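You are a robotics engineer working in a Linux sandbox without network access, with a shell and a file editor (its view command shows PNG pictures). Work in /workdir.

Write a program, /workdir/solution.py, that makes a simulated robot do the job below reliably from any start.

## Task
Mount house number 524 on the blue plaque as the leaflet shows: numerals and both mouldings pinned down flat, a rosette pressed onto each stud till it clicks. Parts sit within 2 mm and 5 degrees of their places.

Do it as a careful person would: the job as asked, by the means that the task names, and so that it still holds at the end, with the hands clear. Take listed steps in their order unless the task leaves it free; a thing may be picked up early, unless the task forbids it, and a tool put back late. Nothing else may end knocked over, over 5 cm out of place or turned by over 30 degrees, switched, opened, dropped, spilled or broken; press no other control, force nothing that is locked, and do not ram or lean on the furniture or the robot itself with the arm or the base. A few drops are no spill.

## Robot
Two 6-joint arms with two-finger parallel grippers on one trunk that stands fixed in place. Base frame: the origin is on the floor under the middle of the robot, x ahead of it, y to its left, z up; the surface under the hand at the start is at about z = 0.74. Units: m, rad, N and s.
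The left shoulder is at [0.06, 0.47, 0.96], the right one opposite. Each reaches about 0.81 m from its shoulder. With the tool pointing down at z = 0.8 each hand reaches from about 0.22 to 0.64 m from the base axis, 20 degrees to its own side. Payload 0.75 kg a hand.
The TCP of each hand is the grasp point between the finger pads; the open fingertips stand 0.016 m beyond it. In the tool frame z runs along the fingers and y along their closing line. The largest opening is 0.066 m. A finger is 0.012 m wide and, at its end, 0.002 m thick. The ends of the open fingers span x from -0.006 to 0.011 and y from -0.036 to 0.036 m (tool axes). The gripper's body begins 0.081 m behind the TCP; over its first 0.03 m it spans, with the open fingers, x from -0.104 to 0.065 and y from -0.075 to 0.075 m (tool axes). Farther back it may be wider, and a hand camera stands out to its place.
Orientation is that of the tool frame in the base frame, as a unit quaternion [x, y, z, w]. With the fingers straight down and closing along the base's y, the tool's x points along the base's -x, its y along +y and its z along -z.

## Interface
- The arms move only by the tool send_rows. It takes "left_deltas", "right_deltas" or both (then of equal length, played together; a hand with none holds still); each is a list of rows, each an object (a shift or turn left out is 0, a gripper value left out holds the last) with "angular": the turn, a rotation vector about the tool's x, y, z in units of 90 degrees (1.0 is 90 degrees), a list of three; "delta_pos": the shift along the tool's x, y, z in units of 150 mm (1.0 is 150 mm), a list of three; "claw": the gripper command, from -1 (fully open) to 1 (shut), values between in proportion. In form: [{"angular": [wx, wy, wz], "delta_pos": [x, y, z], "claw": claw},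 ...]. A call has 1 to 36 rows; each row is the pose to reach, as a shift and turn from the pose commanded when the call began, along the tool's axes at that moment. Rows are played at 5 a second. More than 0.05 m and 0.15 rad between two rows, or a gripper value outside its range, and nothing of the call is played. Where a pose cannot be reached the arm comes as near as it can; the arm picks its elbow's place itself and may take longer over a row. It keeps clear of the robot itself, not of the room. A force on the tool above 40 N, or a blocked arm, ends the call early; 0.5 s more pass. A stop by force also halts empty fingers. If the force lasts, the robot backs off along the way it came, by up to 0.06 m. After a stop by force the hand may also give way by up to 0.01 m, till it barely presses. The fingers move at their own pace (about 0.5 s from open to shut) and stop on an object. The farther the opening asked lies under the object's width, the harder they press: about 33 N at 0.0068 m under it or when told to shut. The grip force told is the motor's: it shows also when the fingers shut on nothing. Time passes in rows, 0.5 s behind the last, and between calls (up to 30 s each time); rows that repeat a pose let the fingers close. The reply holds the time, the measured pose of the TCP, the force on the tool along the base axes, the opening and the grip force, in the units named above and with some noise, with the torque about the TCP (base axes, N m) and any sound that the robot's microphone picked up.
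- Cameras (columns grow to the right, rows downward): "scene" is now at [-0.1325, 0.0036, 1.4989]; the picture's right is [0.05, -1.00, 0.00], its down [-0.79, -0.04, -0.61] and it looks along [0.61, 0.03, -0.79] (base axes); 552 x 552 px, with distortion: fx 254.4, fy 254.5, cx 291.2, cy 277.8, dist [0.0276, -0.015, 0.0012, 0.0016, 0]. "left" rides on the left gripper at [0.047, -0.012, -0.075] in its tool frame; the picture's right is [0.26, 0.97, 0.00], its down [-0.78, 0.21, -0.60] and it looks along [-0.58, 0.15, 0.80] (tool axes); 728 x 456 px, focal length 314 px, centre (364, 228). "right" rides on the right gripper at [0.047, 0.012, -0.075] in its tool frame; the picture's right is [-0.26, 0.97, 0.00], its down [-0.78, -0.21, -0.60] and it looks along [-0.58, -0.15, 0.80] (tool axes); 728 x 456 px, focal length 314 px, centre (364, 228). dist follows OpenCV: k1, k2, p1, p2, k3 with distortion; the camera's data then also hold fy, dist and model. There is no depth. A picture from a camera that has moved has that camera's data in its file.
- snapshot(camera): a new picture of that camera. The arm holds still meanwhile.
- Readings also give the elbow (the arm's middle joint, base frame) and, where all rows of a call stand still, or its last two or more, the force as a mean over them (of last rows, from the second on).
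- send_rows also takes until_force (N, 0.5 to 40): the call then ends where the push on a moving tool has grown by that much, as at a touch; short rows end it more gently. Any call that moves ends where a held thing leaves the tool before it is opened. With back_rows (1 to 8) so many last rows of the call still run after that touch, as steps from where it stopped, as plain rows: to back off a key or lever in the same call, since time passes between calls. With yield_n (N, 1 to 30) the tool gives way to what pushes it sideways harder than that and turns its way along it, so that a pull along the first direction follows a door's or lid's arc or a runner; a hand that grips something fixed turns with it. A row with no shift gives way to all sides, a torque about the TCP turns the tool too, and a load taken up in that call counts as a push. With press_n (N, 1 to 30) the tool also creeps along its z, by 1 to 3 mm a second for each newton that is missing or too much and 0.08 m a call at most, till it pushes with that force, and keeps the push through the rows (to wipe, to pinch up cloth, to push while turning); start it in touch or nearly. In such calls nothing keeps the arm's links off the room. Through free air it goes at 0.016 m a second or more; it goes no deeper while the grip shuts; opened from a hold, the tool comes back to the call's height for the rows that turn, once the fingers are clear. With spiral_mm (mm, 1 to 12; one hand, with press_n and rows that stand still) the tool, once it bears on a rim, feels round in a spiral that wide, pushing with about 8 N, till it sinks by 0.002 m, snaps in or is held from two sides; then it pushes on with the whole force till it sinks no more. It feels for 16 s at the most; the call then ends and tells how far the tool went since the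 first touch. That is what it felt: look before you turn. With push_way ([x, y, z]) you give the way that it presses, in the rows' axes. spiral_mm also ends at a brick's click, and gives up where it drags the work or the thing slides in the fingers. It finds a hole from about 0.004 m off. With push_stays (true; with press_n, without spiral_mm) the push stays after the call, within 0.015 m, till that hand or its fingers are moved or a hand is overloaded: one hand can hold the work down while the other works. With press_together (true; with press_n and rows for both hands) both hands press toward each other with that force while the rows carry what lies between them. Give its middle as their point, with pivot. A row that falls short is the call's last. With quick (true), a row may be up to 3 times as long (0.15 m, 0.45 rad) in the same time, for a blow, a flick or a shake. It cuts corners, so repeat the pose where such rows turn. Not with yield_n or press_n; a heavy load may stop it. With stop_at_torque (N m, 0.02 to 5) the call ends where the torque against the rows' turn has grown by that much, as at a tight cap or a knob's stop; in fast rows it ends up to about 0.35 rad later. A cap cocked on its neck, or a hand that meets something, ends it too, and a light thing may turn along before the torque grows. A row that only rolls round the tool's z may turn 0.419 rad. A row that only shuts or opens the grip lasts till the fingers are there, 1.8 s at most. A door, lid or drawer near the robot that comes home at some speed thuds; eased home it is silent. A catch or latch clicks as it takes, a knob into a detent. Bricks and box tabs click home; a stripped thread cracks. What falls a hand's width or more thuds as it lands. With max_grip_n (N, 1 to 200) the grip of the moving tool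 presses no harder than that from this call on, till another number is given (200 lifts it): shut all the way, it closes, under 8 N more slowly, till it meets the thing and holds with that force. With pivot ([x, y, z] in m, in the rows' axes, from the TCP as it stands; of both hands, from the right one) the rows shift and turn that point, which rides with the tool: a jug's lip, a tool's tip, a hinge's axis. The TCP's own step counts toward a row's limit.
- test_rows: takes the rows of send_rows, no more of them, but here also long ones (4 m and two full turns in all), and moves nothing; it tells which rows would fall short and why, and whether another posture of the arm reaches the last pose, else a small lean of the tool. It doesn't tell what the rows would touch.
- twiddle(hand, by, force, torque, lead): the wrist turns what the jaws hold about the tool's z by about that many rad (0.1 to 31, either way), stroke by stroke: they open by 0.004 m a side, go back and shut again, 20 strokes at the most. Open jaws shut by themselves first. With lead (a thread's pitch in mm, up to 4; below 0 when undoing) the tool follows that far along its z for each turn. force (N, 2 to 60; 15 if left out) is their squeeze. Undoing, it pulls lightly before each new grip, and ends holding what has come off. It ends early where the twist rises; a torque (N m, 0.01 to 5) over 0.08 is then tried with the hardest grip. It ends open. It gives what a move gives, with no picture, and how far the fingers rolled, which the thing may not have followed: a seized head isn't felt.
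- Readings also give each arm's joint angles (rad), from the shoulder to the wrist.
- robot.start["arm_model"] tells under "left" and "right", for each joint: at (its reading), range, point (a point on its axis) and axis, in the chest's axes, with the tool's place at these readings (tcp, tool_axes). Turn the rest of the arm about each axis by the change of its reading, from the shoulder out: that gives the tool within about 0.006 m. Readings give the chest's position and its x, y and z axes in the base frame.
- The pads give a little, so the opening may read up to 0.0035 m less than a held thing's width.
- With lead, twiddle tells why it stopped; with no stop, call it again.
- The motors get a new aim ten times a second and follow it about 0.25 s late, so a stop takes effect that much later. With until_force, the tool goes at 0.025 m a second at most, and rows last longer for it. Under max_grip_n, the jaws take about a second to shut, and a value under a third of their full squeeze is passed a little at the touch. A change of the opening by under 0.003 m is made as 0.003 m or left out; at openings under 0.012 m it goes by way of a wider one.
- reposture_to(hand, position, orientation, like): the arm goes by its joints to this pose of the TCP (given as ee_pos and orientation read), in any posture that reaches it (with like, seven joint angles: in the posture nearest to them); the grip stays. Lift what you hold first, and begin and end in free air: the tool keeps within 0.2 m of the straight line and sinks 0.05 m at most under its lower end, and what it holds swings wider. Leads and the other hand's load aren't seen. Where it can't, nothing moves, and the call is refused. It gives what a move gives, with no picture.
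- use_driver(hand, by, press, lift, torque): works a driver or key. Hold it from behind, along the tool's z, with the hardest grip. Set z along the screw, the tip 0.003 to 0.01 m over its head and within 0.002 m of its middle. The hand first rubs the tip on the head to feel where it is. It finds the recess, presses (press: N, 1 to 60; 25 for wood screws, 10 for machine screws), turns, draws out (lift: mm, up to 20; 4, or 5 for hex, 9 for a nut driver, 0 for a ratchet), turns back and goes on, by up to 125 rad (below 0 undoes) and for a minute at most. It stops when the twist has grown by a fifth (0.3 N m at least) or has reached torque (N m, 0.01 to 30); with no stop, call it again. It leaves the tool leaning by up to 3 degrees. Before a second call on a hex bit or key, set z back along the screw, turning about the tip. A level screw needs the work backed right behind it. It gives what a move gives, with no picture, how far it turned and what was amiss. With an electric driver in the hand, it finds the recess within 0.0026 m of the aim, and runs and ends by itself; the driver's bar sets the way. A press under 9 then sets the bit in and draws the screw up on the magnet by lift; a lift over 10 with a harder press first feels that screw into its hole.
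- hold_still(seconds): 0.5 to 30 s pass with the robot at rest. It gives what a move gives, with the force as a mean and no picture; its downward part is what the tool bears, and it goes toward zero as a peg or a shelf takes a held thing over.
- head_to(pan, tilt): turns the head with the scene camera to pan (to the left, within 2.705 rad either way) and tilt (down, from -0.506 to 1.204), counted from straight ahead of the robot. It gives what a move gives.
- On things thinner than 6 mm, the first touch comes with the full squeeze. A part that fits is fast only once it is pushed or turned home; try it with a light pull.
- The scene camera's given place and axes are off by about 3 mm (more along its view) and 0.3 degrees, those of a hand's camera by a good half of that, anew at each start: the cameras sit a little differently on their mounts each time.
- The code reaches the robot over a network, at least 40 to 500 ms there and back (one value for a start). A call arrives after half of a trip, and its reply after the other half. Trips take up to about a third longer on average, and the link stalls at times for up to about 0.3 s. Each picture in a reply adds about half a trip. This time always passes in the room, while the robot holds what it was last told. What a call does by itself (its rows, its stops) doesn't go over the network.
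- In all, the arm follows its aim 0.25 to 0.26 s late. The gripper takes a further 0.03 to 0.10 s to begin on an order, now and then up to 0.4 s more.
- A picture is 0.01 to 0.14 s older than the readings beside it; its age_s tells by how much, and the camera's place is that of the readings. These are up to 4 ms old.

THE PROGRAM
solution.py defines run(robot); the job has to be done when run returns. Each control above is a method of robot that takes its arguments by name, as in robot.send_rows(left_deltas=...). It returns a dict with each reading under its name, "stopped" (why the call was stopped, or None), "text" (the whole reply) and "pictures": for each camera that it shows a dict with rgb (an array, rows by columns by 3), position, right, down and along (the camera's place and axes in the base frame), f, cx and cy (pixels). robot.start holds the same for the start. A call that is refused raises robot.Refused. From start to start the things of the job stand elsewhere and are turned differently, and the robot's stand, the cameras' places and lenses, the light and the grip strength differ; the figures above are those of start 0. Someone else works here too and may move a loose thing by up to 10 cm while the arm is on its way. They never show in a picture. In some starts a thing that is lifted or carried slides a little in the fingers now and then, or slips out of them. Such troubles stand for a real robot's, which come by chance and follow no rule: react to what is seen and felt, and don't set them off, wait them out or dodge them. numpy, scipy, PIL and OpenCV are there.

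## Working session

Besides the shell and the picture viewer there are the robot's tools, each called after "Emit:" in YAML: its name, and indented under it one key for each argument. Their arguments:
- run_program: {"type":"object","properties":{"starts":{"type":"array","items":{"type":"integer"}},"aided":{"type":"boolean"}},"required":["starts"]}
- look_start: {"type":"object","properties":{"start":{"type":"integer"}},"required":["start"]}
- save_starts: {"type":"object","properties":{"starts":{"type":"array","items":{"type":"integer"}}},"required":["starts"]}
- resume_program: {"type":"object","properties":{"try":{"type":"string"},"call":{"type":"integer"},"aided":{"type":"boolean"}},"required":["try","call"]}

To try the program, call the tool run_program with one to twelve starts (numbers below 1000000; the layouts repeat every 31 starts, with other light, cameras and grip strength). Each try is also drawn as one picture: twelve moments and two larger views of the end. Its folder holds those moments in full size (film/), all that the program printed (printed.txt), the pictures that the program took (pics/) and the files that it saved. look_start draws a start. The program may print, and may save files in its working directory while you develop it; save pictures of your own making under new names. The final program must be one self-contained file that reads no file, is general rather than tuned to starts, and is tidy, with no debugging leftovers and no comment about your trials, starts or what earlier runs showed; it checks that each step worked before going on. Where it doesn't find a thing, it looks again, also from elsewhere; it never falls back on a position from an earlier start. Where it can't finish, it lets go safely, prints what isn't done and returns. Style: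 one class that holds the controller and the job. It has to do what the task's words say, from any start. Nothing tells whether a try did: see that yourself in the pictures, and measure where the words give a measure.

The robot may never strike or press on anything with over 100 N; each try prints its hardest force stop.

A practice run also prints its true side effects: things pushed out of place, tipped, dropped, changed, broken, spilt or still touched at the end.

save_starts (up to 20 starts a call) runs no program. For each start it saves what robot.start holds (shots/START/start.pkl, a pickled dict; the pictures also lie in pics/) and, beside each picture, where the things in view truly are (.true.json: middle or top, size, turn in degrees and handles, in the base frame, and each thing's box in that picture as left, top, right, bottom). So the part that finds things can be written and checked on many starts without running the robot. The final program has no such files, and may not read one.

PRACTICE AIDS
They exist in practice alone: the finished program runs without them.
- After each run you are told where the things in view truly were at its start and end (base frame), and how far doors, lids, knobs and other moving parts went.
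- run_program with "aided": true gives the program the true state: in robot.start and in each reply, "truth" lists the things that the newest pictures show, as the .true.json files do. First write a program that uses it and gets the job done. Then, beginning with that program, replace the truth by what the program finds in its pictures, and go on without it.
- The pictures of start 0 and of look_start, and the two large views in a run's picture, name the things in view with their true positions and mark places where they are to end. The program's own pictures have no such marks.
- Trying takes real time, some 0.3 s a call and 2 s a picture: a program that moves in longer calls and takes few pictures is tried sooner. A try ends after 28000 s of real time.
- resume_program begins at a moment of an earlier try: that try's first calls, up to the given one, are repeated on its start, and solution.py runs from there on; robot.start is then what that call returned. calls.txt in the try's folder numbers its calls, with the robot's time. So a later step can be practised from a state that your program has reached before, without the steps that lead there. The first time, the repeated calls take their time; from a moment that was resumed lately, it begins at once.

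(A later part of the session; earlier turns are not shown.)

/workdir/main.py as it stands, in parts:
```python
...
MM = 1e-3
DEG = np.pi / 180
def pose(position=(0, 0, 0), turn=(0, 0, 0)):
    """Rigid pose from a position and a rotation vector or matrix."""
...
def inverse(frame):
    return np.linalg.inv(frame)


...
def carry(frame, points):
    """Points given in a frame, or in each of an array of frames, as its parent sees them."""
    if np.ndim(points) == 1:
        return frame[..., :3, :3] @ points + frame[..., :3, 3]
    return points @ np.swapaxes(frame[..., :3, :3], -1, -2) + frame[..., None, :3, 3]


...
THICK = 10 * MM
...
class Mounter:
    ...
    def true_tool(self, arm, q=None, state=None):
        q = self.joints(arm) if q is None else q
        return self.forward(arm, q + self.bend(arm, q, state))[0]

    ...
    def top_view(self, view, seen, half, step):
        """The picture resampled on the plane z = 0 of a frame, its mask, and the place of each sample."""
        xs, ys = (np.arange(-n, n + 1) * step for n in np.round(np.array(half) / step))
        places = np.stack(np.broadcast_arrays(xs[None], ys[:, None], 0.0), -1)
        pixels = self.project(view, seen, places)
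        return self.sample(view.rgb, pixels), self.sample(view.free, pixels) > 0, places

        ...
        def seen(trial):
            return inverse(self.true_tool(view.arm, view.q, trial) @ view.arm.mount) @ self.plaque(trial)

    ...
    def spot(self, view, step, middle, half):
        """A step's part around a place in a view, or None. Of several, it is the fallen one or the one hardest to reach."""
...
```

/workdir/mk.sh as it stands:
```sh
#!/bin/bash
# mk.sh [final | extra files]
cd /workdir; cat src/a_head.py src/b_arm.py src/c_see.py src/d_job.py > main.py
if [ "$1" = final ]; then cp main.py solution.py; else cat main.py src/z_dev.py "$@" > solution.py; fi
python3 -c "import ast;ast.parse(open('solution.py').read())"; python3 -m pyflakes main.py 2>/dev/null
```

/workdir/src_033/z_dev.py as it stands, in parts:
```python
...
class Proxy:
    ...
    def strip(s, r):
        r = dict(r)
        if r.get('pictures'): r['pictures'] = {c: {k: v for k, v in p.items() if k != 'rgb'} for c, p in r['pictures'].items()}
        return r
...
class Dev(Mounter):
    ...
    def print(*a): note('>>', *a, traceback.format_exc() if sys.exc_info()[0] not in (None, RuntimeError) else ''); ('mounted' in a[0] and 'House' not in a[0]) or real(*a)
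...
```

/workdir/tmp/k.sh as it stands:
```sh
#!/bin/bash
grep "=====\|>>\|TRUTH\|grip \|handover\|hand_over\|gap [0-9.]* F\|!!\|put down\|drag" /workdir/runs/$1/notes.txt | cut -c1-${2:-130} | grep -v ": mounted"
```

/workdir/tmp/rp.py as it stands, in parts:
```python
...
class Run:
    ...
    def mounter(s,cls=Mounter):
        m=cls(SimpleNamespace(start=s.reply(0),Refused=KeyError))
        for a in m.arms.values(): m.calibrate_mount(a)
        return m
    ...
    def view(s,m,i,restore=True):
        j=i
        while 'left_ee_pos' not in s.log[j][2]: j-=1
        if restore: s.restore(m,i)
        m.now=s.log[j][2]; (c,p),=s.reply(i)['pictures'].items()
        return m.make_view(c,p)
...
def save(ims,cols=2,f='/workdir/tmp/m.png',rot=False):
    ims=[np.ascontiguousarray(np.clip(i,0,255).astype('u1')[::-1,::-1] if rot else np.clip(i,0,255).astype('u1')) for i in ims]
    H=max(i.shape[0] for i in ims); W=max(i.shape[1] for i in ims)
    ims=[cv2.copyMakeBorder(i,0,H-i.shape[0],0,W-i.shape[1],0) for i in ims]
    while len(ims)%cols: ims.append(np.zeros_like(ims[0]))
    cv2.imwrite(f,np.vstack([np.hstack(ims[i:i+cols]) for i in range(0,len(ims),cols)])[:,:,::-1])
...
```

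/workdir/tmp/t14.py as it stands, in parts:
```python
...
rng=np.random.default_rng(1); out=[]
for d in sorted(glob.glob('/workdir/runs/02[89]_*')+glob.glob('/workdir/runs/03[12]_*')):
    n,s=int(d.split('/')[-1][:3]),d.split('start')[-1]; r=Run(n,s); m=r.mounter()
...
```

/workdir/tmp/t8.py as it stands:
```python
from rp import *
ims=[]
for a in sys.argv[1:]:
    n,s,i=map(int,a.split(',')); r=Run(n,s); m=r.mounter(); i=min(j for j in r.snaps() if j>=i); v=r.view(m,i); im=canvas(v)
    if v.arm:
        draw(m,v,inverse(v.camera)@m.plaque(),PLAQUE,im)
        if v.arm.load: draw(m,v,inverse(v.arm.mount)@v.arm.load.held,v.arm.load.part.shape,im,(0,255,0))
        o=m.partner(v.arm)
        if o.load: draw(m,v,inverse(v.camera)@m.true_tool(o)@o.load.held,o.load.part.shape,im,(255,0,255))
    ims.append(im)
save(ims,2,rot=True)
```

```bash
cd /workdir; ls runs/034_start44 runs/034_start44/film; cat runs/034_start44/printed.txt; tail -5 runs/034_start44/notes.txt; grep -c . runs/034_start44/calls.txt; tail -12 runs/034_start47/notes.txt
```

```text
runs/034_start44:
calls.txt
film
film.png
log.pkl
notes.txt
pics
printed.txt
solution.py

runs/034_start44/film:
00_0s.png
01_21s.png
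02_60s.png
03_88s.png
04_117s.png
05_148s.png
06_216s.png
07_278s.png
08_347s.png
09_436s.png
10_604s.png
11_686s.png
House number 524 is mounted.
 332   plaque r rings 0 sup 0.93 n 690 d [ 0.1 -0.2  0.  -0.1 -0.1  0.1] at [ 399.5 -109.5 -137.7]
 332   refine judge sup 0.94 n 85 sides [31 30 24 23] [ 265.1 -169.2  771.    -0.     0.  -137.8] d [-0.3 -0.4  0.1 -0.   0.  -0. ]
 332 recover
 333 recover
 335 >> House number 524 is mounted. 
335
 325   refine judge sup 0.99 n 194 sides [48 54 63 43] [490.1 -86.9 769.5   0.1   0.1 176.9] d [ 0.3  0.1 -0.3  0.1 -0.1  0.3]
 325   refine judge sup 0.99 n 173 sides [59 47 64 54] [420.5 -82.7 769.5   0.4   0.3 176.6] d [-0.1  0.1 -0.3  0.2 -0.3  0. ]
 325   refine judge sup 0.94 n 190 sides [60 70 29 31] [350.3 -78.5 769.6  -0.1  -0.7 176.2] d [ 0.2  0.1 -0.2 -0.4  0.  -0.4]
 325   refine judge sup 0.98 n 318 sides [  8   8 154 148] [ 417.2 -133.5  768.9   -0.1   -0.1  176.4] d [ 0.2  0.  -0.9 -0.   0.1 -0.1]
 325   refine judge sup 0.98 n 188 sides [15  1 88 84] [423.4 -31.8 768.1  -0.4   0.  176.3] d [ 0.1  0.1 -1.7 -0.   0.3 -0.2]
 325   refine judge sup 0.98 n 60 sides [24  3 15 33] [ 557.4 -137.4  770.3   -0.     0.1  176.6] d [ 0.   0.5 -0.6  0.   0.   0. ]
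 325   refine judge sup 0.98 n 54 sides [15 18  1 32] [ 277.7 -120.3  771.6    0.     0.   176.6] d [ 0.2  0.2  0.7  0.  -0.   0. ]
 325   refine judge sup 0.95 n 75 sides [24 21 31 21] [563.1 -45.6 770.3  -0.1   0.1 176.6] d [-0.2  0.5 -0.6  0.   0.   0. ]
 325   refine judge sup 1.00 n 35 sides [ 0 29  2 12] [283.2 -28.4 770.7   0.    0.  176.6] d [ 0.3  0.1 -0.2  0.  -0.  -0. ]
 325 recover
 326 recover
 328 >> House number 524 is mounted. 
```

View /workdir/runs/034_start44/film.png

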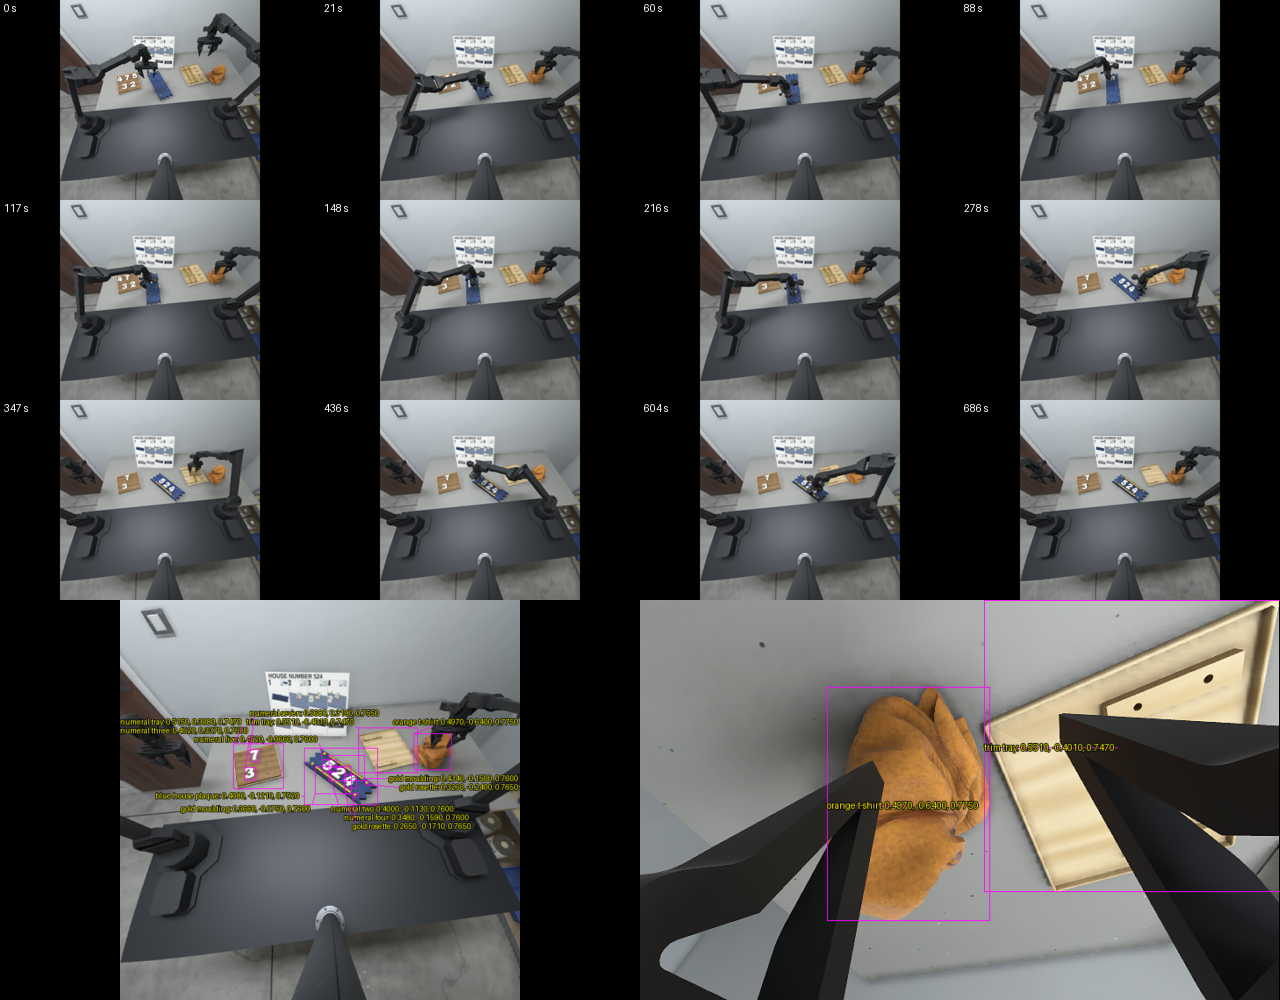

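```bash
cd /workdir/tmp; cat > fin.py <<'E'
import sys,glob,os,cv2,numpy as np
ims=[]
for d in sys.argv[1:]:
    for dd in sorted(glob.glob('/workdir/runs/'+d)):
        fs=sorted([f for f in glob.glob(dd+'/pics/*.png') if 'scene' not in f],key=lambda f:int(os.path.basename(f).split('_')[0]))
        im=cv2.imread(fs[-1])[::-1,::-1].copy(); cv2.putText(im,os.path.basename(dd),(8,22),0,.7,(0,0,255),2); ims.append(im)
if len(ims)%2: ims.append(0*ims[0])
cv2.imwrite('m.png',np.vstack([np.hstack(ims[i:i+2]) for i in range(0,len(ims),2)]))
E
python3 fin.py 034_start44 034_start47; ./k.sh 034_start44 | head -60
```

```text
  13 ===== numeral 5 t 30.2
  15 drag left [ 0.14  -0.046] [-0.031  0.116] expect [ 417.6   65.  -178.1]
  27 grip left 13 placer left lean 8 tilt 0 strain 0.18 0.31
  35   gap 0.0456 F [-8.1, 3.9, 4.0]
  53 ===== numeral 2 t 117.2
  55 grip left 12 placer left lean 0 tilt 0 strain 0.02 0.03
  63   gap 0.0448 F [-0.5, 1.4, 5.7]
  81 ===== numeral 4 t 172.4
  83 grip left 12 placer left lean 0 tilt 0 strain 0.01 0.01
  91   gap 0.0459 F [-11.0, 1.7, 2.4]
 107 ===== lower moulding t 220.8
 118 drag right [0.14  0.046] [ 0.06  -0.222] expect [ 421.6  -96.1 -141.9]
 131 grip right 3 placer right lean 0 tilt 0 strain 0.0 0.0
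 139   gap 0.0111 F [4.4, 2.0, 6.6]
 155 ===== upper moulding t 331.1
 157 grip right 3 placer right lean 0 tilt 0 strain 0.0 0.0
 165   gap 0.0111 F [2.8, -0.6, 6.1]
 181 ===== lower left rosette t 379.0
 183 drag right [ 0.14  -0.046] [-0.02  -0.035] expect [ 398.5 -110.9 -137.3]
 195 grip right 68 placer right lean 16 tilt 0 strain 0.8 1.56
 203   gap 0.0186 F [4.3, 0.9, 4.7]
 221 !! ['heard: snap']
 225 ===== upper left rosette t 467.4
 227 grip right 68 placer right lean 16 tilt 0 strain 0.64 1.26
 235   gap 0.0184 F [-6.1, -0.4, 3.4]
 252 !! ['heard: snap']
 256 ===== lower right rosette t 525.6
 258 grip right 54 placer right lean 0 tilt 0 strain 0.06 1.14
 261 grip right 13 placer right lean 8 tilt 0 strain 0.3 0.98
 271   gap 0.0189 F [-3.1, 1.0, 5.5]
 290 !! ['heard: snap']
 294 ===== upper right rosette t 604.3
 296 grip right 1 placer right lean 8 tilt 0 strain 0.16 1.2
 304   gap 0.0186 F [-5.4, -0.9, 3.7]
 324 !! ['heard: snap']
 328 ===== review t 671.7
 335 >> House number 524 is mounted. 
```

View /workdir/tmp/m.png

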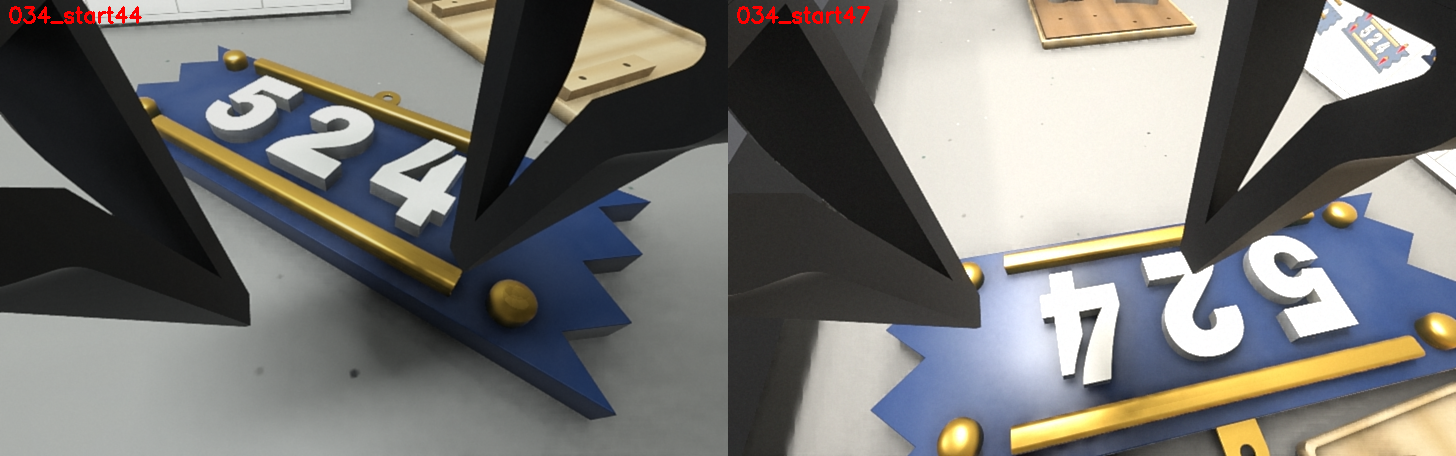

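```bash
cd /workdir/tmp; awk '/moulding t/{p=1} /rosette t/{p=0} p' ../runs/033_start25/notes.txt | grep -v "creep\|glide\|  plaque\|sink\|offered" | cut -c1-200 | head -120
```

```text
 212 ===== lower moulding t 393.3
 215   spot sup 0.87 n 293 sides [ 13   8 143 129] [ 558.2 -365.8  761.6    0.     0.1  176.2]
 215 drag right [0.14  0.046] [-0.021 -0.077] expect [403.2 -63.4 177.8]
 227 grip right 13 placer right lean 8 tilt 0 strain 0.16 0.32
 229   refine pick sup 0.99 n 332 sides [  8   8 159 159] [ 557.6 -365.2  761.7    0.3    0.   176.1] d [ 0.6 -0.6  0.1 -0.  -0.2 -0. ]
 232   refine pick sup 0.91 n 206 sides [  0   8 107  92] [ 557.6 -365.1  762.4    0.3    0.2  176.1] d [ 0.  -0.1  0.7  0.1 -0.  -0.1]
 233   hold right err [ 0.2  0.1  0.  -0.   0.1 -0.1]
 234   gap 0.0112 F [-0.1, -0.9, 5.0]
 236   load sup 0.98 [ 0  8 95 27] [-0.4  0.1 -0.7 -0.   0.1 -0. ] gap 0.0112
 239 >> lower moulding: TEST DROP; trying again 
 239 recover
 243   spot sup 0.99 n 183 sides [  0   0  83 100] [ 382.  -160.   751.6   -0.9    9.9  177.2]
 243   TRUTH ('gold moulding', [0.457, -0.163, 0.75], -3.0, 180) mine tilt 6
 243 grip right 11 placer right lean 8 tilt 6 strain 0.26 0.42
 246   recognise sup 0.66 n 221 sides [  0   1 107 113] [ 381.9 -159.1  754.7   -1.9    9.7  177.3] tilt 6 [(6, 0.66, 0.72), (92, 0.66, 0.21), (174, 0.65, -0.21), (88, 0.66, 0.27)]
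 246   spot sup 0.95 n 313 sides [  8   0 148 157] [ 454.3 -162.8  753.2   -0.5    5.2  177.5]
 246   TRUTH ('gold moulding', [0.457, -0.163, 0.75], -3.0, 180) mine tilt 3
 246 >> lower moulding: the part is no longer where it was; trying again 
 246 recover
 249   spot sup 1.00 n 334 sides [ 15   8 158 159] [ 456.7 -164.4  737.9   -4.  -179.7    6.7]
 249   TRUTH ('gold moulding', [0.457, -0.163, 0.75], -3.0, 180) mine tilt 176
 249 grip right 120 placer left lean 180 tilt 176 strain 0.06 inf
 252   recognise sup 0.99 n 332 sides [  8   8 157 161] [ 457.5 -163.6  748.6    0.8    4.5  177.3] tilt 3 [(177, 0.99, 0.96), (92, 0.94, 0.51), (3, 0.99, 0.99), (89, 0.94, 0.49)]
 252 grip right 11 placer right lean 8 tilt 0 strain 0.18 0.42
 256   recognise sup 0.99 n 333 sides [ 16   5 159 159] [ 456.  -163.6  740.2   -4.1 -178.8    5.9] tilt 176 [(4, 0.99, 1.05), (94, 0.95, 0.45), (176, 0.99, 1.27), (78, 0.94, 0.52)]
 256 grip right 120 placer left lean 180 tilt 176 strain 0.06 inf
 259   recognise sup 0.99 n 332 sides [ 10   7 160 155] [ 457.2 -163.8  739.4   -3.9 -179.2    5.6] tilt 176 [(176, 0.99, 1.23), (91, 0.95, 0.58), (3, 0.99, 0.99), (89, 0.94, 0.49)]
 262   refine pick sup 0.85 n 150 sides [ 0  7 86 57] [ 457.2 -164.3  738.8   -4.  -179.2    6. ] d [-0.  -0.4  0.7  0.2 -0.   0. ]
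 263   hold right err [ 0.2  0.3 -1.3 -0.2  0.  -0.1]
 264   gap 0.0112 F [-6.8, -4.0, 4.8]
 266   load sup 0.94 [ 0  6 44 64] [-0.4 -0.2  0.5  0.  -0.5  0.3] gap 0.0112
 266 handover right offer [420.   60.  960.  -42.2 125.4  91.5] grip 5 q [ 0.67  0.7   1.2   1.47  0.88 -0.79] [0.46 0.72 1.66 1.93 1.49 1.59]
 269   load sup 0.82 [ 0  0 53 53] [-0.5 -1.   4.1  0.1 -0.7  0. ] gap 0.0112
 277   hold left err [ 1.1 -0.3 -0.8  0.1 -0.2  0.3]
 278   gap 0.0112 F [-5.0, 3.0, 2.9]
 283   load sup 0.76 [ 7  0 69 27] [-7.1  0.5  0.1 -0.   0.  -0.2] gap 0.0112
 287   load sup 0.95 [ 6  0 98 22] [-7.3  1.3 -1.4  0.1  0.8  0.1] gap 0.0112
 290   load sup 0.88 [ 7  0 87 29] [-7.2  1.4 -0.8  0.   0.5  0.1] gap 0.0112
 294   load sup 0.99 [  7   0 100  29] [-7.3  1.5 -1.7  0.1  0.5 -0. ] gap 0.0112
 299   refine judge sup 0.90 n 305 sides [  0   0 151 154] [408.   -9.6 775.5   0.8   0.  178.2] d [ 0.  -0.3  5.7  0.  -0.5  0.8]
 301   refine judge sup 0.82 n 276 sides [  1   0 127 148] [408.3  -9.1 774.7  -0.5   0.  178.1] d [-0.  -0.4  4.9  0.   0.3  0.6]
 301 >> lower moulding: not seated; trying again 
 301 grip right 13 placer right lean 8 tilt 0 strain 0.33 0.33
 304   recognise sup 0.91 n 306 sides [  0   0 150 156] [408.1 -10.6 776.9  -0.   -0.1 178.2] tilt 0 [(0, 0.91, 0.97), (90, 0.77, 0.32), (180, 0.9, 0.05), (90, 0.69, -0.03)]
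 304   spot sup 0.89 n 300 sides [  3   1 147 150] [382.  -10.3 775.5  -1.6  -4.9 178.3]
 304   TRUTH ('gold moulding', [0.396, -0.01, 0.769], 178.0, 0) mine tilt 3
 304 grip right 13 placer right lean 8 tilt 0 strain 0.2 0.33
 306   recognise sup 0.90 n 304 sides [  0   3 150 153] [381.8 -10.1 778.8  -3.1  -4.9 178.3] tilt 4 [(4, 0.9, 0.96), (82, 0.9, 0.49), (177, 0.89, 0.04), (99, 0.91, 0.4)]
 306   spot sup 0.90 n 301 sides [  0   1 150 150] [382.4 -10.5 775.3  -1.3  -6.  178.1]
 306   TRUTH ('gold moulding', [0.396, -0.01, 0.769], 178.0, 0) mine tilt 4
 306 >> lower moulding: the part is no longer where it was; trying again 
 306 recover
 309   spot sup 0.88 n 267 sides [  0   8 144 115] [406.4  -9.7 770.    4.3   3.6 178.4]
 309   TRUTH ('gold moulding', [0.396, -0.01, 0.769], 178.0, 0) mine tilt 4
 309 grip right 3 placer right lean 0 tilt 0 strain 0.71 0.73
 313   recognise sup 0.71 n 180 sides [  0   0 105  75] [405.8 -10.1 771.3   4.8   3.6 178.3] tilt 4 [(4, 0.71, 0.77), (96, 0.75, 0.35), (176, 0.73, 0.24), (84, 0.74, 0.5)]
 313   spot sup 0.90 n 181 sides [ 1  0 96 84] [441.3 -11.1 777.3  -3.4   4.9 178.1]
 313   TRUTH ('gold moulding', [0.396, -0.01, 0.769], 178.0, 0) mine tilt 4
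 313 >> lower moulding: the part is no longer where it was; trying again 
 313 recover
 318   spot sup 0.88 n 269 sides [  0   8 144 117] [407.8  -9.7 770.3   4.9   3.4 178.4]
 318   TRUTH ('gold moulding', [0.396, -0.01, 0.769], 178.0, 0) mine tilt 4
 318 grip right 48 placer right lean 0 tilt 0 strain 0.07 0.08
 321   recognise sup 0.96 n 322 sides [  2   8 158 158] [401.6 -10.5 776.8   1.9  -2.1 178.1] tilt 2 [(2, 0.96, 1.02), (83, 0.93, 0.52), (179, 0.95, 0.56), (98, 0.93, 0.23)]
 324   refine pick sup 0.95 n 268 sides [  0   8 136 126] [400.9 -10.9 776.9   1.6  -5.  177.9] d [ 0.7  0.3  0.1 -1.9  0.1 -0. ]
 325   hold right err [-0.7  0.5  0.  -0.  -0.1 -0.2]
 326   gap 0.0112 F [3.4, 3.8, 6.4]
 328   load sup 0.91 [  0   8 119  72] [ 0.8 -0.4 -0.1 -0.   0.7  0. ] gap 0.0112
 330   load sup 0.90 [  0   7 108  50] [ 0.7  0.4 -4.1 -0.   0.6  0.1] gap 0.0112
 333   load sup 0.92 [  0   7 121  71] [ 0.7  0.3 -3.9 -0.   2.1  0.4] gap 0.0112
 336     wiggle at [-0.2  0.5 10.3  0.1  0.  -0.2] F 2.9
 338   load sup 0.92 [  0   8 120  45] [ 0.6  0.3 -3.8 -0.   4.   0.2] gap 0.0112
 338   standing sup 0.88 [  0   8 114  21] [10.4  0.1 -3.3 -0.   2.3 -0.1]
 340   load sup 0.97 [  0   8 111  38] [10.3  0.2 -3.8 -0.   2.7 -0. ] gap 0.0112
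 343   load sup 0.96 [  0   8 115  36] [10.3  0.1 -3.6 -0.   2.6 -0.1] gap 0.0112
 346     wiggle at [-0.4 -0.   9.1  0.1  0.1  0.1] F 5.4
 348   load sup 0.99 [  0   7 114  25] [10.3  0.2 -4.  -0.1  3.1 -0.2] gap 0.0112
 348   standing sup 0.99 [  0   7 113  25] [11.5  0.2 -4.  -0.1  2.9 -0.3]
 350   load sup 0.94 [  0   8 107  25] [11.5  0.3 -4.6 -0.1  3.2 -0.2] gap 0.0112
 353   load sup 0.99 [  0   8 112  24] [11.5  0.3 -4.6 -0.1  3.2 -0.2] gap 0.0112
 356     wiggle at [ 0.1 -0.7  9.6 -0.   0.1 -0.1] F 3.2
 358   load sup 0.99 [  0   7 113  27] [11.5  0.3 -4.7 -0.2  3.7 -0.1] gap 0.0112
 358   standing sup 0.99 [  0   7 112  27] [11.6  0.2 -4.4 -0.2  3.5 -0.1]
 360   load sup 0.95 [  0   8 106  26] [11.6  0.3 -5.  -0.2  3.8 -0.1] gap 0.0112
 363   load sup 0.99 [  0   8 114  26] [11.6  0.3 -4.9 -0.2  3.8 -0.1] gap 0.0112
 367   load sup 0.93 [  0   8 115  16] [11.6  0.3 -4.7 -0.2  3.6 -0.1] gap 0.0112
 372   refine judge sup 0.97 n 328 sides [ 15   8 150 156] [409.3 -10.9 768.8  -0.7   0.  177.8] d [-0.6  0.1 -1.  -0.   0.4  0. ]
 372 >> lower moulding: mounted 
 372 ===== upper moulding t 680.5
 374   spot sup 1.00 n 218 sides [ 15   0 106  98] [ 563.2 -316.8  758.7    2.1   -0.2  174.9]
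 374   TRUTH ('gold moulding', [0.562, -0.311, 0.755], -4.0, 0) mine tilt 1
 374 grip right 12 placer right lean 0 tilt 0 strain 0.01 0.03
 377   recognise sup 0.98 n 330 sides [  8   8 158 158] [ 561.  -310.6  762.3    1.1    1.3  176.2] tilt 1 [(1, 0.98, 1.04), (84, 0.96, 0.54), (178, 0.98, 0.13), (97, 0.98, 0.18)]
 380   refine pick sup 0.88 n 197 sides [  0   7 102  88] [ 561.  -311.1  762.5    1.2    2.9  176.1] d [-0.   0.5  0.2  1.  -0.1 -0.1]
 381   hold right err [-1.1 -0.1 -0.3 -0.  -0.5  0. ]
 382   gap 0.0112 F [-12.1, -3.3, 4.1]
 384   load sup 1.00 [ 0  8 96 54] [-0.5  0.1 -1.2  0.   0.6  0. ] gap 0.0112
 387 >> upper moulding: TEST DROP; trying again 
 387 recover
 391   spot sup 0.89 n 273 sides [  0   4 138 131] [ 512.5 -297.8  759.4    2.3   -1.1  176.1]
 391   TRUTH ('gold moulding', [0.527, -0.296, 0.761], -5.0, 176) mine tilt 2
 391 grip right 12 placer right lean 0 tilt 0 strain 0.01 0.03
 394   recognise sup 0.89 n 298 sides [  0   1 146 151] [ 511.8 -294.7  764.7    5.7    0.9  175.6] tilt 4 [(4, 0.89, 0.95), (86, 0.87, 0.42), (176, 0.88, 0.36), (95, 0.88, 0.08)]
 394   spot sup 0.96 n 323 sides [  7   1 157 158] [ 525.5 -296.5  757.7    7.8   -4.1  175.2]
 394   TRUTH ('gold moulding', [0.527, -0.296, 0.761], -5.0, 176) mine tilt 6
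 394 >> upper moulding: the part is no longer where it was; trying again 
 394 recover
 398   spot sup 0.98 n 265 sides [  0   3 132 130] [ 507.7 -296.4  761.7    1.1   -0.1  175.4]
 398   TRUTH ('gold moulding', [0.527, -0.296, 0.761], -5.0, 176) mine tilt 1
 398 grip right 12 placer right lean 0 tilt 0 strain 0.01 0.03
 401   recognise sup 0.88 n 295 sides [  0   3 145 147] [ 510.1 -294.8  762.9    6.4    0.9  175.5] tilt 4 [(4, 0.88, 0.94), (87, 0.87, 0.56), (176, 0.87, 0.08), (94, 0.87, 0.37)]
 401   spot sup 0.96 n 322 sides [  8   3 158 153] [ 525.2 -296.6  757.8    8.    -2.1  175.2]
 401   TRUTH ('gold moulding', [0.527, -0.296, 0.761], -5.0, 176) mine tilt 5
 404   refine pick sup 0.91 n 212 sides [  0   3 111  98] [ 526.6 -297.   757.6    5.5   -4.7  175.2] d [-1.4  0.3 -0.  -1.7  1.6  0.1]
 405   hold right err [ 0.3  0.  -0.8  0.1  0.3 -0.1]
 406   gap 0.0112 F [5.0, 1.0, 5.6]
 408   load sup 0.82 [ 0  5 95 41] [ 1.  -0.5 -0.2 -0.   0.2 -0.1] gap 0.0112
 410   load sup 0.87 [ 0  4 82 52] [ 7.3 -0.5  0.3  0.  -2.  -0.4] gap 0.0112
 413   load sup 0.89 [ 0  6 89 46] [ 7.3 -0.6  0.4  0.  -2.  -0.4] gap 0.0112
 417   load sup 0.96 [ 0  5 90 65] [ 7.2 -0.6  0.4  0.  -3.5 -0.3] gap 0.0112
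```

```bash
cd /workdir/tmp; awk '/moulding t/{p=1} /rosette t/{p=0} p' ../runs/033_start25/notes.txt | grep -v "creep\|glide\|  plaque\|sink\|offered" | cut -c1-200 | sed -n 121,175p; python3 t8.py 33,25,391 33,25,401 33,25,408 33,25,422
```

```text
 422   refine judge sup 0.94 n 308 sides [  0   8 151 150] [ 404.8 -111.6  771.7   -1.3    0.1  177.8] d [-0.1 -1.   1.9  0.   0.8  0.1]
 424   refine judge sup 0.80 n 269 sides [  0   0 146 123] [ 404.9 -112.6  769.8   -0.6   -0.   177.6] d [-0.  -0.2 -0.  -0.   0.4 -0.1]
 424 >> upper moulding: mounted 
```

View /workdir/tmp/m.png

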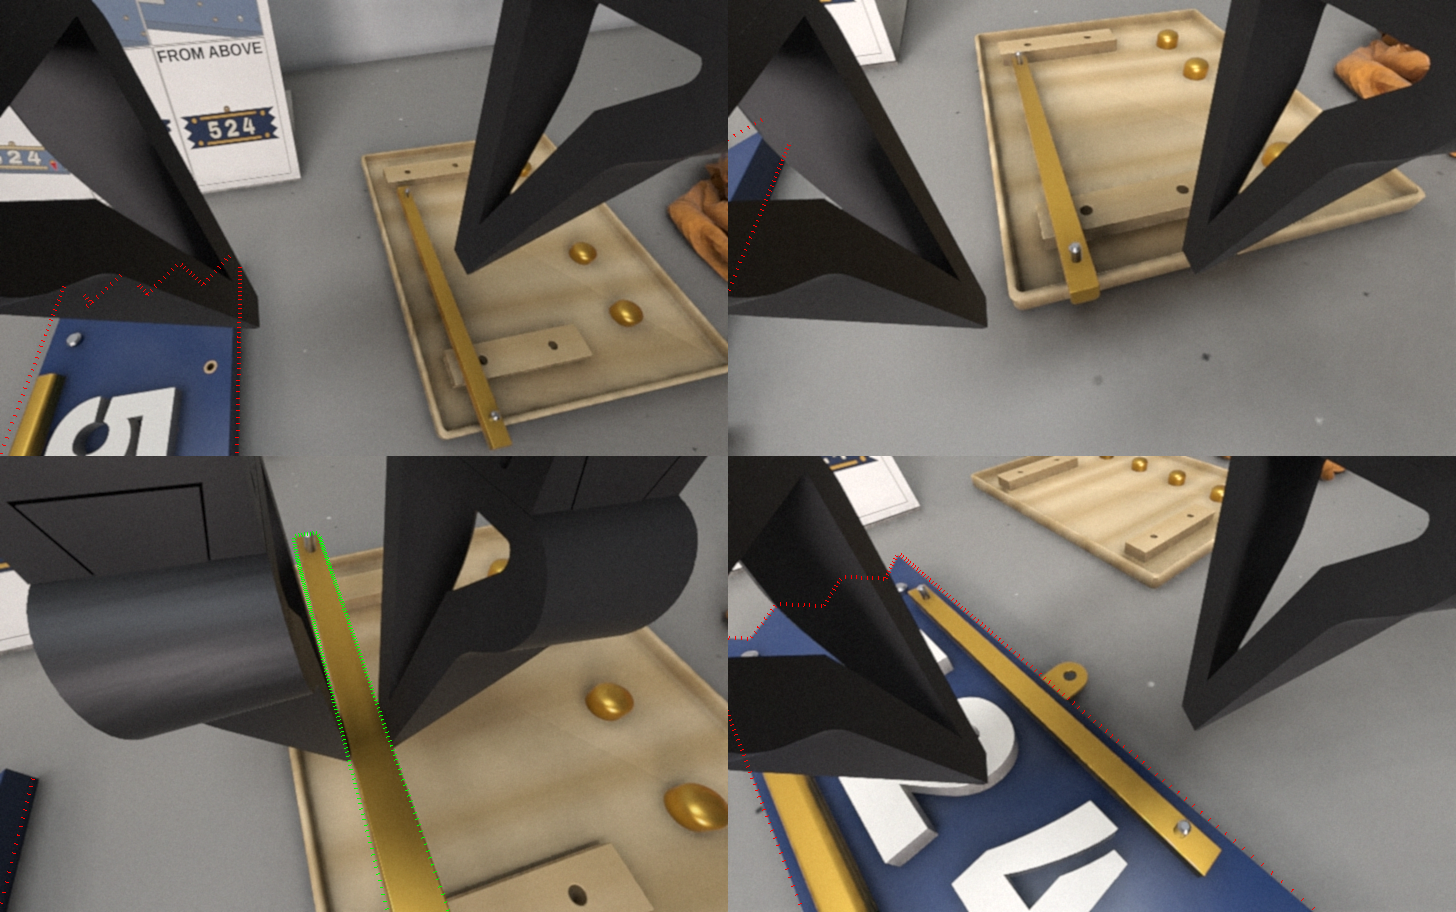

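```bash
cd /workdir/tmp; cat t10.py; ls ../runs | tr '\n' ' '
```

```text
from rp import *
import re
class M(Mounter):
    def marks_shown(m,*a):
        x=super().marks_shown(*a); m.ms.append((round(np.arccos(a[2].frame[2,2])/DEG),round(a[2].support,2),round(x,2))); return x
for n,s,i,tr in [(31,15,283,0),(31,15,223,90),(31,15,227,90),(31,15,318,90),(31,6,261,0),(31,6,269,0),(31,6,276,0),(31,15,220,90),(31,15,280,0),(31,15,315,90)]:
    r=Run(n,s); m=r.mounter(M); v=r.view(m,i); m.ms=[]
    line=[l for l in open(r.dir+'/notes.txt') if l.startswith(f'{i:4d} ') and ('recognise' in l or 'spot sup' in l)][0]
    a=np.array(re.findall(r'\[([^\]]*)\]',line)[1].split(),float); fr=pose(a[:3]*MM,a[3:]*DEG)
    f=m.recognise(v,MOULDING,fr,doubt(3,2)); print(s,i,'true',tr,'->',round(np.arccos(f.frame[2,2])/DEG),m.ms)
002_start1 004_start0 005_start6 006_start0 007_start0 008_start0 009_start0 010_start1 011_start0 012_start1 013_start1 014_start1 015_start2 016_start2 017_start6 018_start10 019_start10 020_start10 021_start20 022_start10 023_start0 023_start1 023_start10 024_start0 025_start0 026_start11 026_start26 026_start3 026_start4 026_start5 026_start7 027_start12 027_start26 027_start27 027_start3 027_start30 027_start4 027_start8 027_start9 028_start13 028_start14 028_start15 028_start16 028_start30 028_start4 029_start17 029_start18 029_start19 029_start2 029_start20 029_start21 029_start22 029_start6 030_start15 030_start17 030_start6 031_start15 031_start6 032_start17 032_start23 032_start24 033_start25 033_start28 033_start29 033_start6 034_start40 034_start41 034_start42 034_start43 034_start44 034_start45 034_start46 034_start47 
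```

```bash
cd /workdir/tmp; cat > t11.py <<'E'
from rp import *
import re
from multiprocessing import Pool
def one(d):
    n,s=int(d[:3]),d.split('start')[1]; r=Run(n,s); m=r.mounter(); out=[]; sec=False; seen=set()
    for l in open(r.dir+'/notes.txt'):
        if '=====' in l: sec='moulding' in l
        if sec and ('TRUTH' in l or 'recognise' in l):
            i=int(l[:4])
            if i in seen or r.log[i][0]!='snapshot': continue
            seen.add(i); v=r.view(m,i)
            if v.arm.load: continue
            ts=[t for t in r.log[i][2].get('truth') or [] if t['name']=='gold moulding']
            if not ts: continue
            step=m.steps[r.log[i][3]['step']]; step.fallen=True
            g=re.findall(r'\[([^\]]*)\]',l); c=np.array(g[0].split(','),float) if 'TRUTH' in l and g else np.array(g[1].split(),float)[:3]*MM if len(g)>1 else None
            if c is None: continue
            t=min(ts,key=lambda t:np.linalg.norm(t['centre']-c)); step.last_seen=np.array(t['centre'])+np.random.default_rng(i).normal(0,.03,3)
            t0=time.time(); f=m.spot(v,step,np.array(t['centre']),0.2)
            if not f: out.append((d,i,t['tilt'],None,0,0,0,0,0)); continue
            t=min(ts,key=lambda t:np.linalg.norm(t['centre']-f.frame[:3,3]))
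            e=carry(inverse(f.frame),np.array(t['centre']))/MM
            out.append((d,i,t['tilt'],round(np.arccos(f.frame[2,2])/DEG),round(e[0]),round(np.hypot(e[1],e[2]+10)),round(f.support,2),f.sides[:2],round(time.time()-t0,1)))
    return out
if __name__=='__main__':
    ds=[os.path.basename(d) for d in sorted(glob.glob('/workdir/runs/03[1-3]_*'))]
    res=sum(Pool(2).map(one,ds),[])
    bad=[x for x in res if x[3] is None or abs(x[2]-x[3])>40 or abs(x[4])>8]
    for x in bad: print(*x)
    print(len(res),'none',sum(x[3] is None for x in res),'attitude',sum(x[3] is not None and abs(x[2]-x[3])>40 for x in res),'along',sum(abs(x[4])>8 for x in res),'both ends',sum(x[3] is not None and min(x[7])>=2 for x in res),'time',np.mean([x[8] for x in res]))
E
cd ..; ./mk.sh; cd tmp; time OMP_NUM_THREADS=1 python3 t11.py
```

```text
031_start15 280 0 1 -9 9 0.98 [ 7 15] 0.7
031_start15 318 89 9 -11 12 0.89 [0 1] 0.8
031_start6 257 1 4 -13 7 0.79 [0 0] 0.9
031_start6 273 0 3 9 10 0.9 [0 8] 0.6
031_start6 286 1 None 0 0 0 0 0
031_start6 288 1 None 0 0 0 0 0
031_start6 290 1 None 0 0 0 0 0
031_start6 292 1 89 -58 14 0.89 [0 1] 0.7
031_start6 295 1 None 0 0 0 0 0
031_start6 299 1 None 0 0 0 0 0
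031_start6 301 1 None 0 0 0 0 0
031_start6 303 1 None 0 0 0 0 0
031_start6 308 1 5 -9 6 0.6 [0 0] 0.6
031_start6 312 1 None 0 0 0 0 0
031_start6 314 0 3 11 12 0.71 [0 7] 0.4
031_start6 317 0 None 0 0 0 0 0
031_start6 321 0 None 0 0 0 0 0
031_start6 323 0 None 0 0 0 0 0
031_start6 325 0 None 0 0 0 0 0
031_start6 327 0 None 0 0 0 0 0
031_start6 329 0 None 0 0 0 0 0
031_start6 338 1 None 0 0 0 0 0
031_start6 340 1 None 0 0 0 0 0
031_start6 342 1 None 0 0 0 0 0
031_start6 344 1 90 -56 15 0.72 [0 1] 0.8
031_start6 351 1 None 0 0 0 0 0
031_start6 353 0 4 11 12 0.83 [0 8] 0.4
031_start6 356 0 None 0 0 0 0 0
031_start6 360 0 None 0 0 0 0 0
031_start6 362 0 None 0 0 0 0 0
031_start6 366 0 90 -3 4 0.98 [0 0] 0.6
031_start6 369 0 None 0 0 0 0 0
031_start6 373 0 None 0 0 0 0 0
031_start6 375 0 None 0 0 0 0 0
031_start6 377 0 5 17 8 0.64 [1 8] 0.6
032_start17 290 0 None 0 0 0 0 0
032_start17 292 0 None 0 0 0 0 0
032_start17 294 0 None 0 0 0 0 0
032_start17 299 0 None 0 0 0 0 0
032_start17 303 0 None 0 0 0 0 0
032_start17 305 0 None 0 0 0 0 0
032_start17 307 0 None 0 0 0 0 0
032_start17 309 0 1 13 16 0.67 [1 0] 0.6
032_start17 312 0 None 0 0 0 0 0
032_start17 316 0 None 0 0 0 0 0
032_start17 318 0 None 0 0 0 0 0
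032_start17 320 0 None 0 0 0 0 0
032_start17 322 0 1 14 16 0.7 [0 0] 0.6
032_start17 325 0 None 0 0 0 0 0
032_start17 329 0 None 0 0 0 0 0
032_start17 331 0 None 0 0 0 0 0
032_start17 333 0 None 0 0 0 0 0
032_start17 335 0 None 0 0 0 0 0
032_start17 337 0 None 0 0 0 0 0
032_start17 339 0 None 0 0 0 0 0
032_start17 347 0 None 0 0 0 0 0
032_start17 350 0 None 0 0 0 0 0
032_start17 353 0 None 0 0 0 0 0
032_start17 356 0 None 0 0 0 0 0
032_start17 359 0 7 16 7 0.89 [0 7] 0.4
032_start17 361 0 None 0 0 0 0 0
032_start17 363 0 None 0 0 0 0 0
032_start17 365 0 None 0 0 0 0 0
032_start17 369 0 None 0 0 0 0 0
032_start17 371 0 None 0 0 0 0 0
032_start17 373 0 None 0 0 0 0 0
032_start17 375 0 None 0 0 0 0 0
032_start17 377 0 None 0 0 0 0 0
032_start17 379 0 None 0 0 0 0 0
032_start17 384 0 None 0 0 0 0 0
032_start17 387 0 None 0 0 0 0 0
032_start17 390 0 None 0 0 0 0 0
032_start17 393 0 None 0 0 0 0 0
032_start17 395 0 8 63 30 0.89 [0 0] 0.6
032_start17 398 0 None 0 0 0 0 0
032_start17 402 0 None 0 0 0 0 0
032_start17 404 0 None 0 0 0 0 0
032_start17 406 0 None 0 0 0 0 0
032_start17 408 0 None 0 0 0 0 0
032_start17 410 0 90 -2 5 0.74 [9 0] 0.6
032_start17 426 0 None 0 0 0 0 0
032_start17 429 0 None 0 0 0 0 0
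032_start17 431 0 None 0 0 0 0 0
032_start17 433 0 None 0 0 0 0 0
032_start17 435 0 None 0 0 0 0 0
032_start17 437 0 None 0 0 0 0 0
032_start17 439 0 None 0 0 0 0 0
032_start17 444 0 None 0 0 0 0 0
032_start17 447 0 None 0 0 0 0 0
032_start17 466 0 None 0 0 0 0 0
032_start17 470 0 None 0 0 0 0 0
032_start17 472 0 None 0 0 0 0 0
032_start17 474 0 None 0 0 0 0 0
032_start17 476 0 None 0 0 0 0 0
032_start17 479 0 None 0 0 0 0 0
032_start17 483 0 None 0 0 0 0 0
032_start17 485 0 None 0 0 0 0 0
032_start17 487 0 None 0 0 0 0 0
032_start17 492 0 None 0 0 0 0 0
032_start17 496 0 None 0 0 0 0 0
032_start17 498 0 None 0 0 0 0 0
032_start17 500 0 None 0 0 0 0 0
032_start17 502 0 1 19 16 0.63 [0 0] 0.7
032_start17 505 0 None 0 0 0 0 0
032_start23 373 0 None 0 0 0 0 0
032_start23 378 0 4 9 11 0.95 [0 8] 1.2
032_start23 392 0 1 10 6 0.82 [8 0] 0.4
032_start23 395 0 2 15 4 0.87 [8 0] 0.9
032_start24 224 17 2 -11 5 0.69 [0 4] 1.0
033_start25 243 180 6 -6 9 1.0 [0 2] 0.9
033_start25 246 180 3 -3 7 0.95 [8 0] 0.9
033_start25 252 180 4 -6 9 0.94 [0 8] 0.8
033_start25 259 180 3 -6 9 0.93 [0 6] 0.8
033_start25 304 0 3 -14 3 0.89 [3 1] 0.9
033_start25 306 0 4 -14 3 0.9 [0 1] 0.9
033_start25 309 0 3 10 8 0.88 [0 8] 0.8
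033_start25 318 0 4 12 8 0.88 [0 8] 0.8
033_start25 321 0 3 -17 2 0.86 [0 1] 0.8
033_start25 391 176 1 -18 11 0.89 [0 4] 0.7
033_start25 394 176 6 -1 13 0.96 [7 1] 0.7
033_start25 398 176 2 -7 11 0.99 [0 5] 0.6
033_start25 401 176 6 -1 14 0.95 [7 0] 0.7
033_start28 591 101 5 -1 15 0.9 [9 1] 0.7
033_start28 594 101 4 1 21 0.79 [8 0] 0.7
033_start28 605 101 4 0 16 0.92 [9 1] 0.7
033_start28 610 101 6 -3 20 0.84 [1 0] 0.6
033_start28 616 101 4 0 14 0.91 [9 0] 0.7
033_start28 620 101 4 1 19 0.79 [7 1] 0.7
033_start28 671 90 5 -25 16 0.71 [0 0] 1.0
033_start28 690 90 89 -13 7 0.85 [14  3] 1.1
033_start28 707 90 1 -35 15 0.94 [8 0] 1.3
033_start28 751 0 0 -9 9 0.83 [8 0] 1.3
033_start28 768 90 1 85 7 0.61 [1 0] 0.8
033_start28 771 90 3 4 9 0.99 [8 7] 0.8
033_start29 234 90 4 -16 11 0.85 [0 0] 0.7
033_start29 237 90 3 7 12 0.91 [2 0] 0.8
033_start29 259 90 3 -52 20 0.8 [0 0] 0.8
033_start29 326 90 0 -52 21 1.0 [0 0] 0.7
033_start29 329 90 88 13 4 0.89 [8 0] 0.8
033_start29 336 90 90 13 6 0.91 [8 0] 1.1
033_start29 353 90 87 13 4 0.92 [8 0] 0.8
033_start29 386 180 4 3 7 0.73 [0 0] 1.0
033_start29 389 180 7 11 4 0.85 [6 1] 1.1
033_start29 404 180 6 -4 5 0.73 [0 8] 1.0
033_start29 406 180 2 83 5 0.84 [2 0] 1.1
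033_start29 423 180 None 0 0 0 0 0
033_start29 425 180 None 0 0 0 0 0
033_start29 427 180 3 -1 10 0.64 [7 9] 0.9
033_start29 430 180 5 79 6 0.8 [1 0] 1.1
033_start29 437 180 None 0 0 0 0 0
033_start29 439 180 None 0 0 0 0 0
033_start29 441 180 None 0 0 0 0 0
033_start29 443 180 None 0 0 0 0 0
033_start29 446 180 1 -17 9 0.97 [0 1] 0.9
033_start29 464 180 3 -1 7 0.74 [6 6] 1.0
033_start29 471 180 7 3 8 0.66 [1 9] 0.9
033_start29 474 0 None 0 0 0 0 0
033_start29 478 0 None 0 0 0 0 0
033_start29 480 0 None 0 0 0 0 0
033_start29 482 0 None 0 0 0 0 0
033_start29 484 0 None 0 0 0 0 0
033_start29 486 0 None 0 0 0 0 0
033_start29 488 0 None 0 0 0 0 0
033_start29 491 0 None 0 0 0 0 0
033_start29 493 180 1 -7 5 0.85 [0 9] 0.9
033_start29 497 180 6 6 4 0.88 [2 2] 1.2
033_start29 512 180 8 10 10 0.6 [0 9] 1.0
033_start29 530 0 None 0 0 0 0 0
033_start29 534 0 None 0 0 0 0 0
033_start29 536 0 None 0 0 0 0 0
033_start29 538 0 None 0 0 0 0 0
033_start29 540 0 None 0 0 0 0 0
033_start29 542 0 None 0 0 0 0 0
033_start29 544 0 None 0 0 0 0 0
033_start29 547 0 None 0 0 0 0 0
033_start29 549 180 4 -4 10 1.0 [ 5 10] 0.9
033_start29 553 180 4 11 4 0.71 [7 0] 1.0
033_start29 585 180 3 -18 8 0.91 [0 4] 0.8
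033_start29 590 180 3 11 8 0.94 [6 0] 0.8
033_start29 594 180 3 -2 7 0.93 [0 8] 0.9
033_start6 231 174 1 -10 13 0.86 [0 9] 1.0
033_start6 234 174 8 -22 13 0.84 [0 0] 0.7
033_start6 253 174 4 -26 8 0.95 [0 5] 0.5
033_start6 257 174 1 2 15 0.89 [0 0] 0.5
033_start6 261 174 None 0 0 0 0 0
033_start6 265 174 3 -8 10 0.91 [0 9] 0.6
033_start6 268 174 6 -1 14 0.95 [6 4] 0.7
033_start6 272 174 5 -1 12 0.98 [6 6] 0.6
033_start6 280 174 6 -10 14 0.9 [0 6] 0.7
033_start6 324 0 2 -78 6 0.94 [0 3] 0.8
033_start6 360 10 None 0 0 0 0 0
033_start6 368 10 None 0 0 0 0 0
033_start6 372 10 None 0 0 0 0 0
258 none 114 attitude 52 along 49 both ends 34 time 0.46434108527131784
real	1m55.448s
user	3m5.701s
sys	0m0.705s
```

```bash
cd /workdir/tmp; cat > t12.py <<'E'
from rp import *
import re
from multiprocessing import Pool
def crops(d):
    n,s=int(d[:3]),d.split('start')[1]; r=Run(n,s); m=r.mounter(); out=[]; sec=False; seen=set(); last=0
    for l in open(r.dir+'/notes.txt'):
        if '=====' in l: sec='moulding' in l; last=0
        if not sec: continue
        i=int(l[:4]) if l[:4].strip().isdigit() else 0
        kind='load' if '  load sup' in l else 'judge' if 'refine judge' in l else 'near' if 'refine pick' in l else 'peek' if '  recognise' in l else None
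        if not kind or i in seen or r.log[i][0]!='snapshot': continue
        seen.add(i); v=r.view(m,i)
        if kind=='load':
            if not v.arm.load: continue
            st=r.log[i+1][3]['arms'][v.arm.hand]['load']; fr=m.true_tool(v.arm)@(st['held'] if st else v.arm.load.held)
        else:
            a=np.array(re.findall(r'\[([^\]]*)\]',l)[1].split(),float); fr=pose(a[:3]*MM,a[3:]*DEG)
        if abs(fr[2,2])<.8: continue
        if fr[2,2]<0: fr=fr@pose((0,0,-THICK),(np.pi,0,0))
        ts=[t for t in r.log[i][2].get('truth') or [] if t['name']=='gold moulding']
        t=min(ts,key=lambda t:np.linalg.norm(t['centre']-fr[:3,3]),default=None)
        if n in (30,31,32,33) and (not t or np.linalg.norm(t['centre']-fr[:3,3])>.035): continue
        rgb,free,_=m.top_view(v,inverse(v.camera)@fr@pose((0,0,2*MM)),(0.135,0.012),0.5*MM)
        out.append((d,i,kind,t['tilt'] if t else 0,rgb,free))
    return out
if __name__=='__main__':
    ds=[os.path.basename(d) for d in sorted(glob.glob('/workdir/runs/03[1-4]_*')+glob.glob('/workdir/runs/02[89]_*'))]
    res=sum(Pool(2).map(crops,ds),[]); pickle.dump(res,open('bars.pkl','wb'))
    import collections; print(collections.Counter((x[2],round(x[3]/90)) for x in res))
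    up=[x for x in res if x[3]>150]; ims=[]
    for x in up[::2][:28]+[x for x in res if x[3]<30][::25][:14]:
        im=(x[4]*(.5+.5*x[5][...,None])).astype('u1').copy(); cv2.putText(im,f'{x[0]} {x[1]} {x[2]} {x[3]}',(170,10),0,.35,(255,0,0)); ims.append(im)
    save(ims,2)
E
time OMP_NUM_THREADS=1 python3 t12.py
```

```text
Counter({('load', 0): 288, ('near', 0): 124, ('judge', 0): 58, ('peek', 0): 29, ('peek', 2): 21, ('load', 2): 13, ('near', 2): 11, ('judge', 2): 4, ('peek', 1): 3, ('near', 1): 2})
real	0m9.546s
user	0m15.288s
sys	0m1.299s
```

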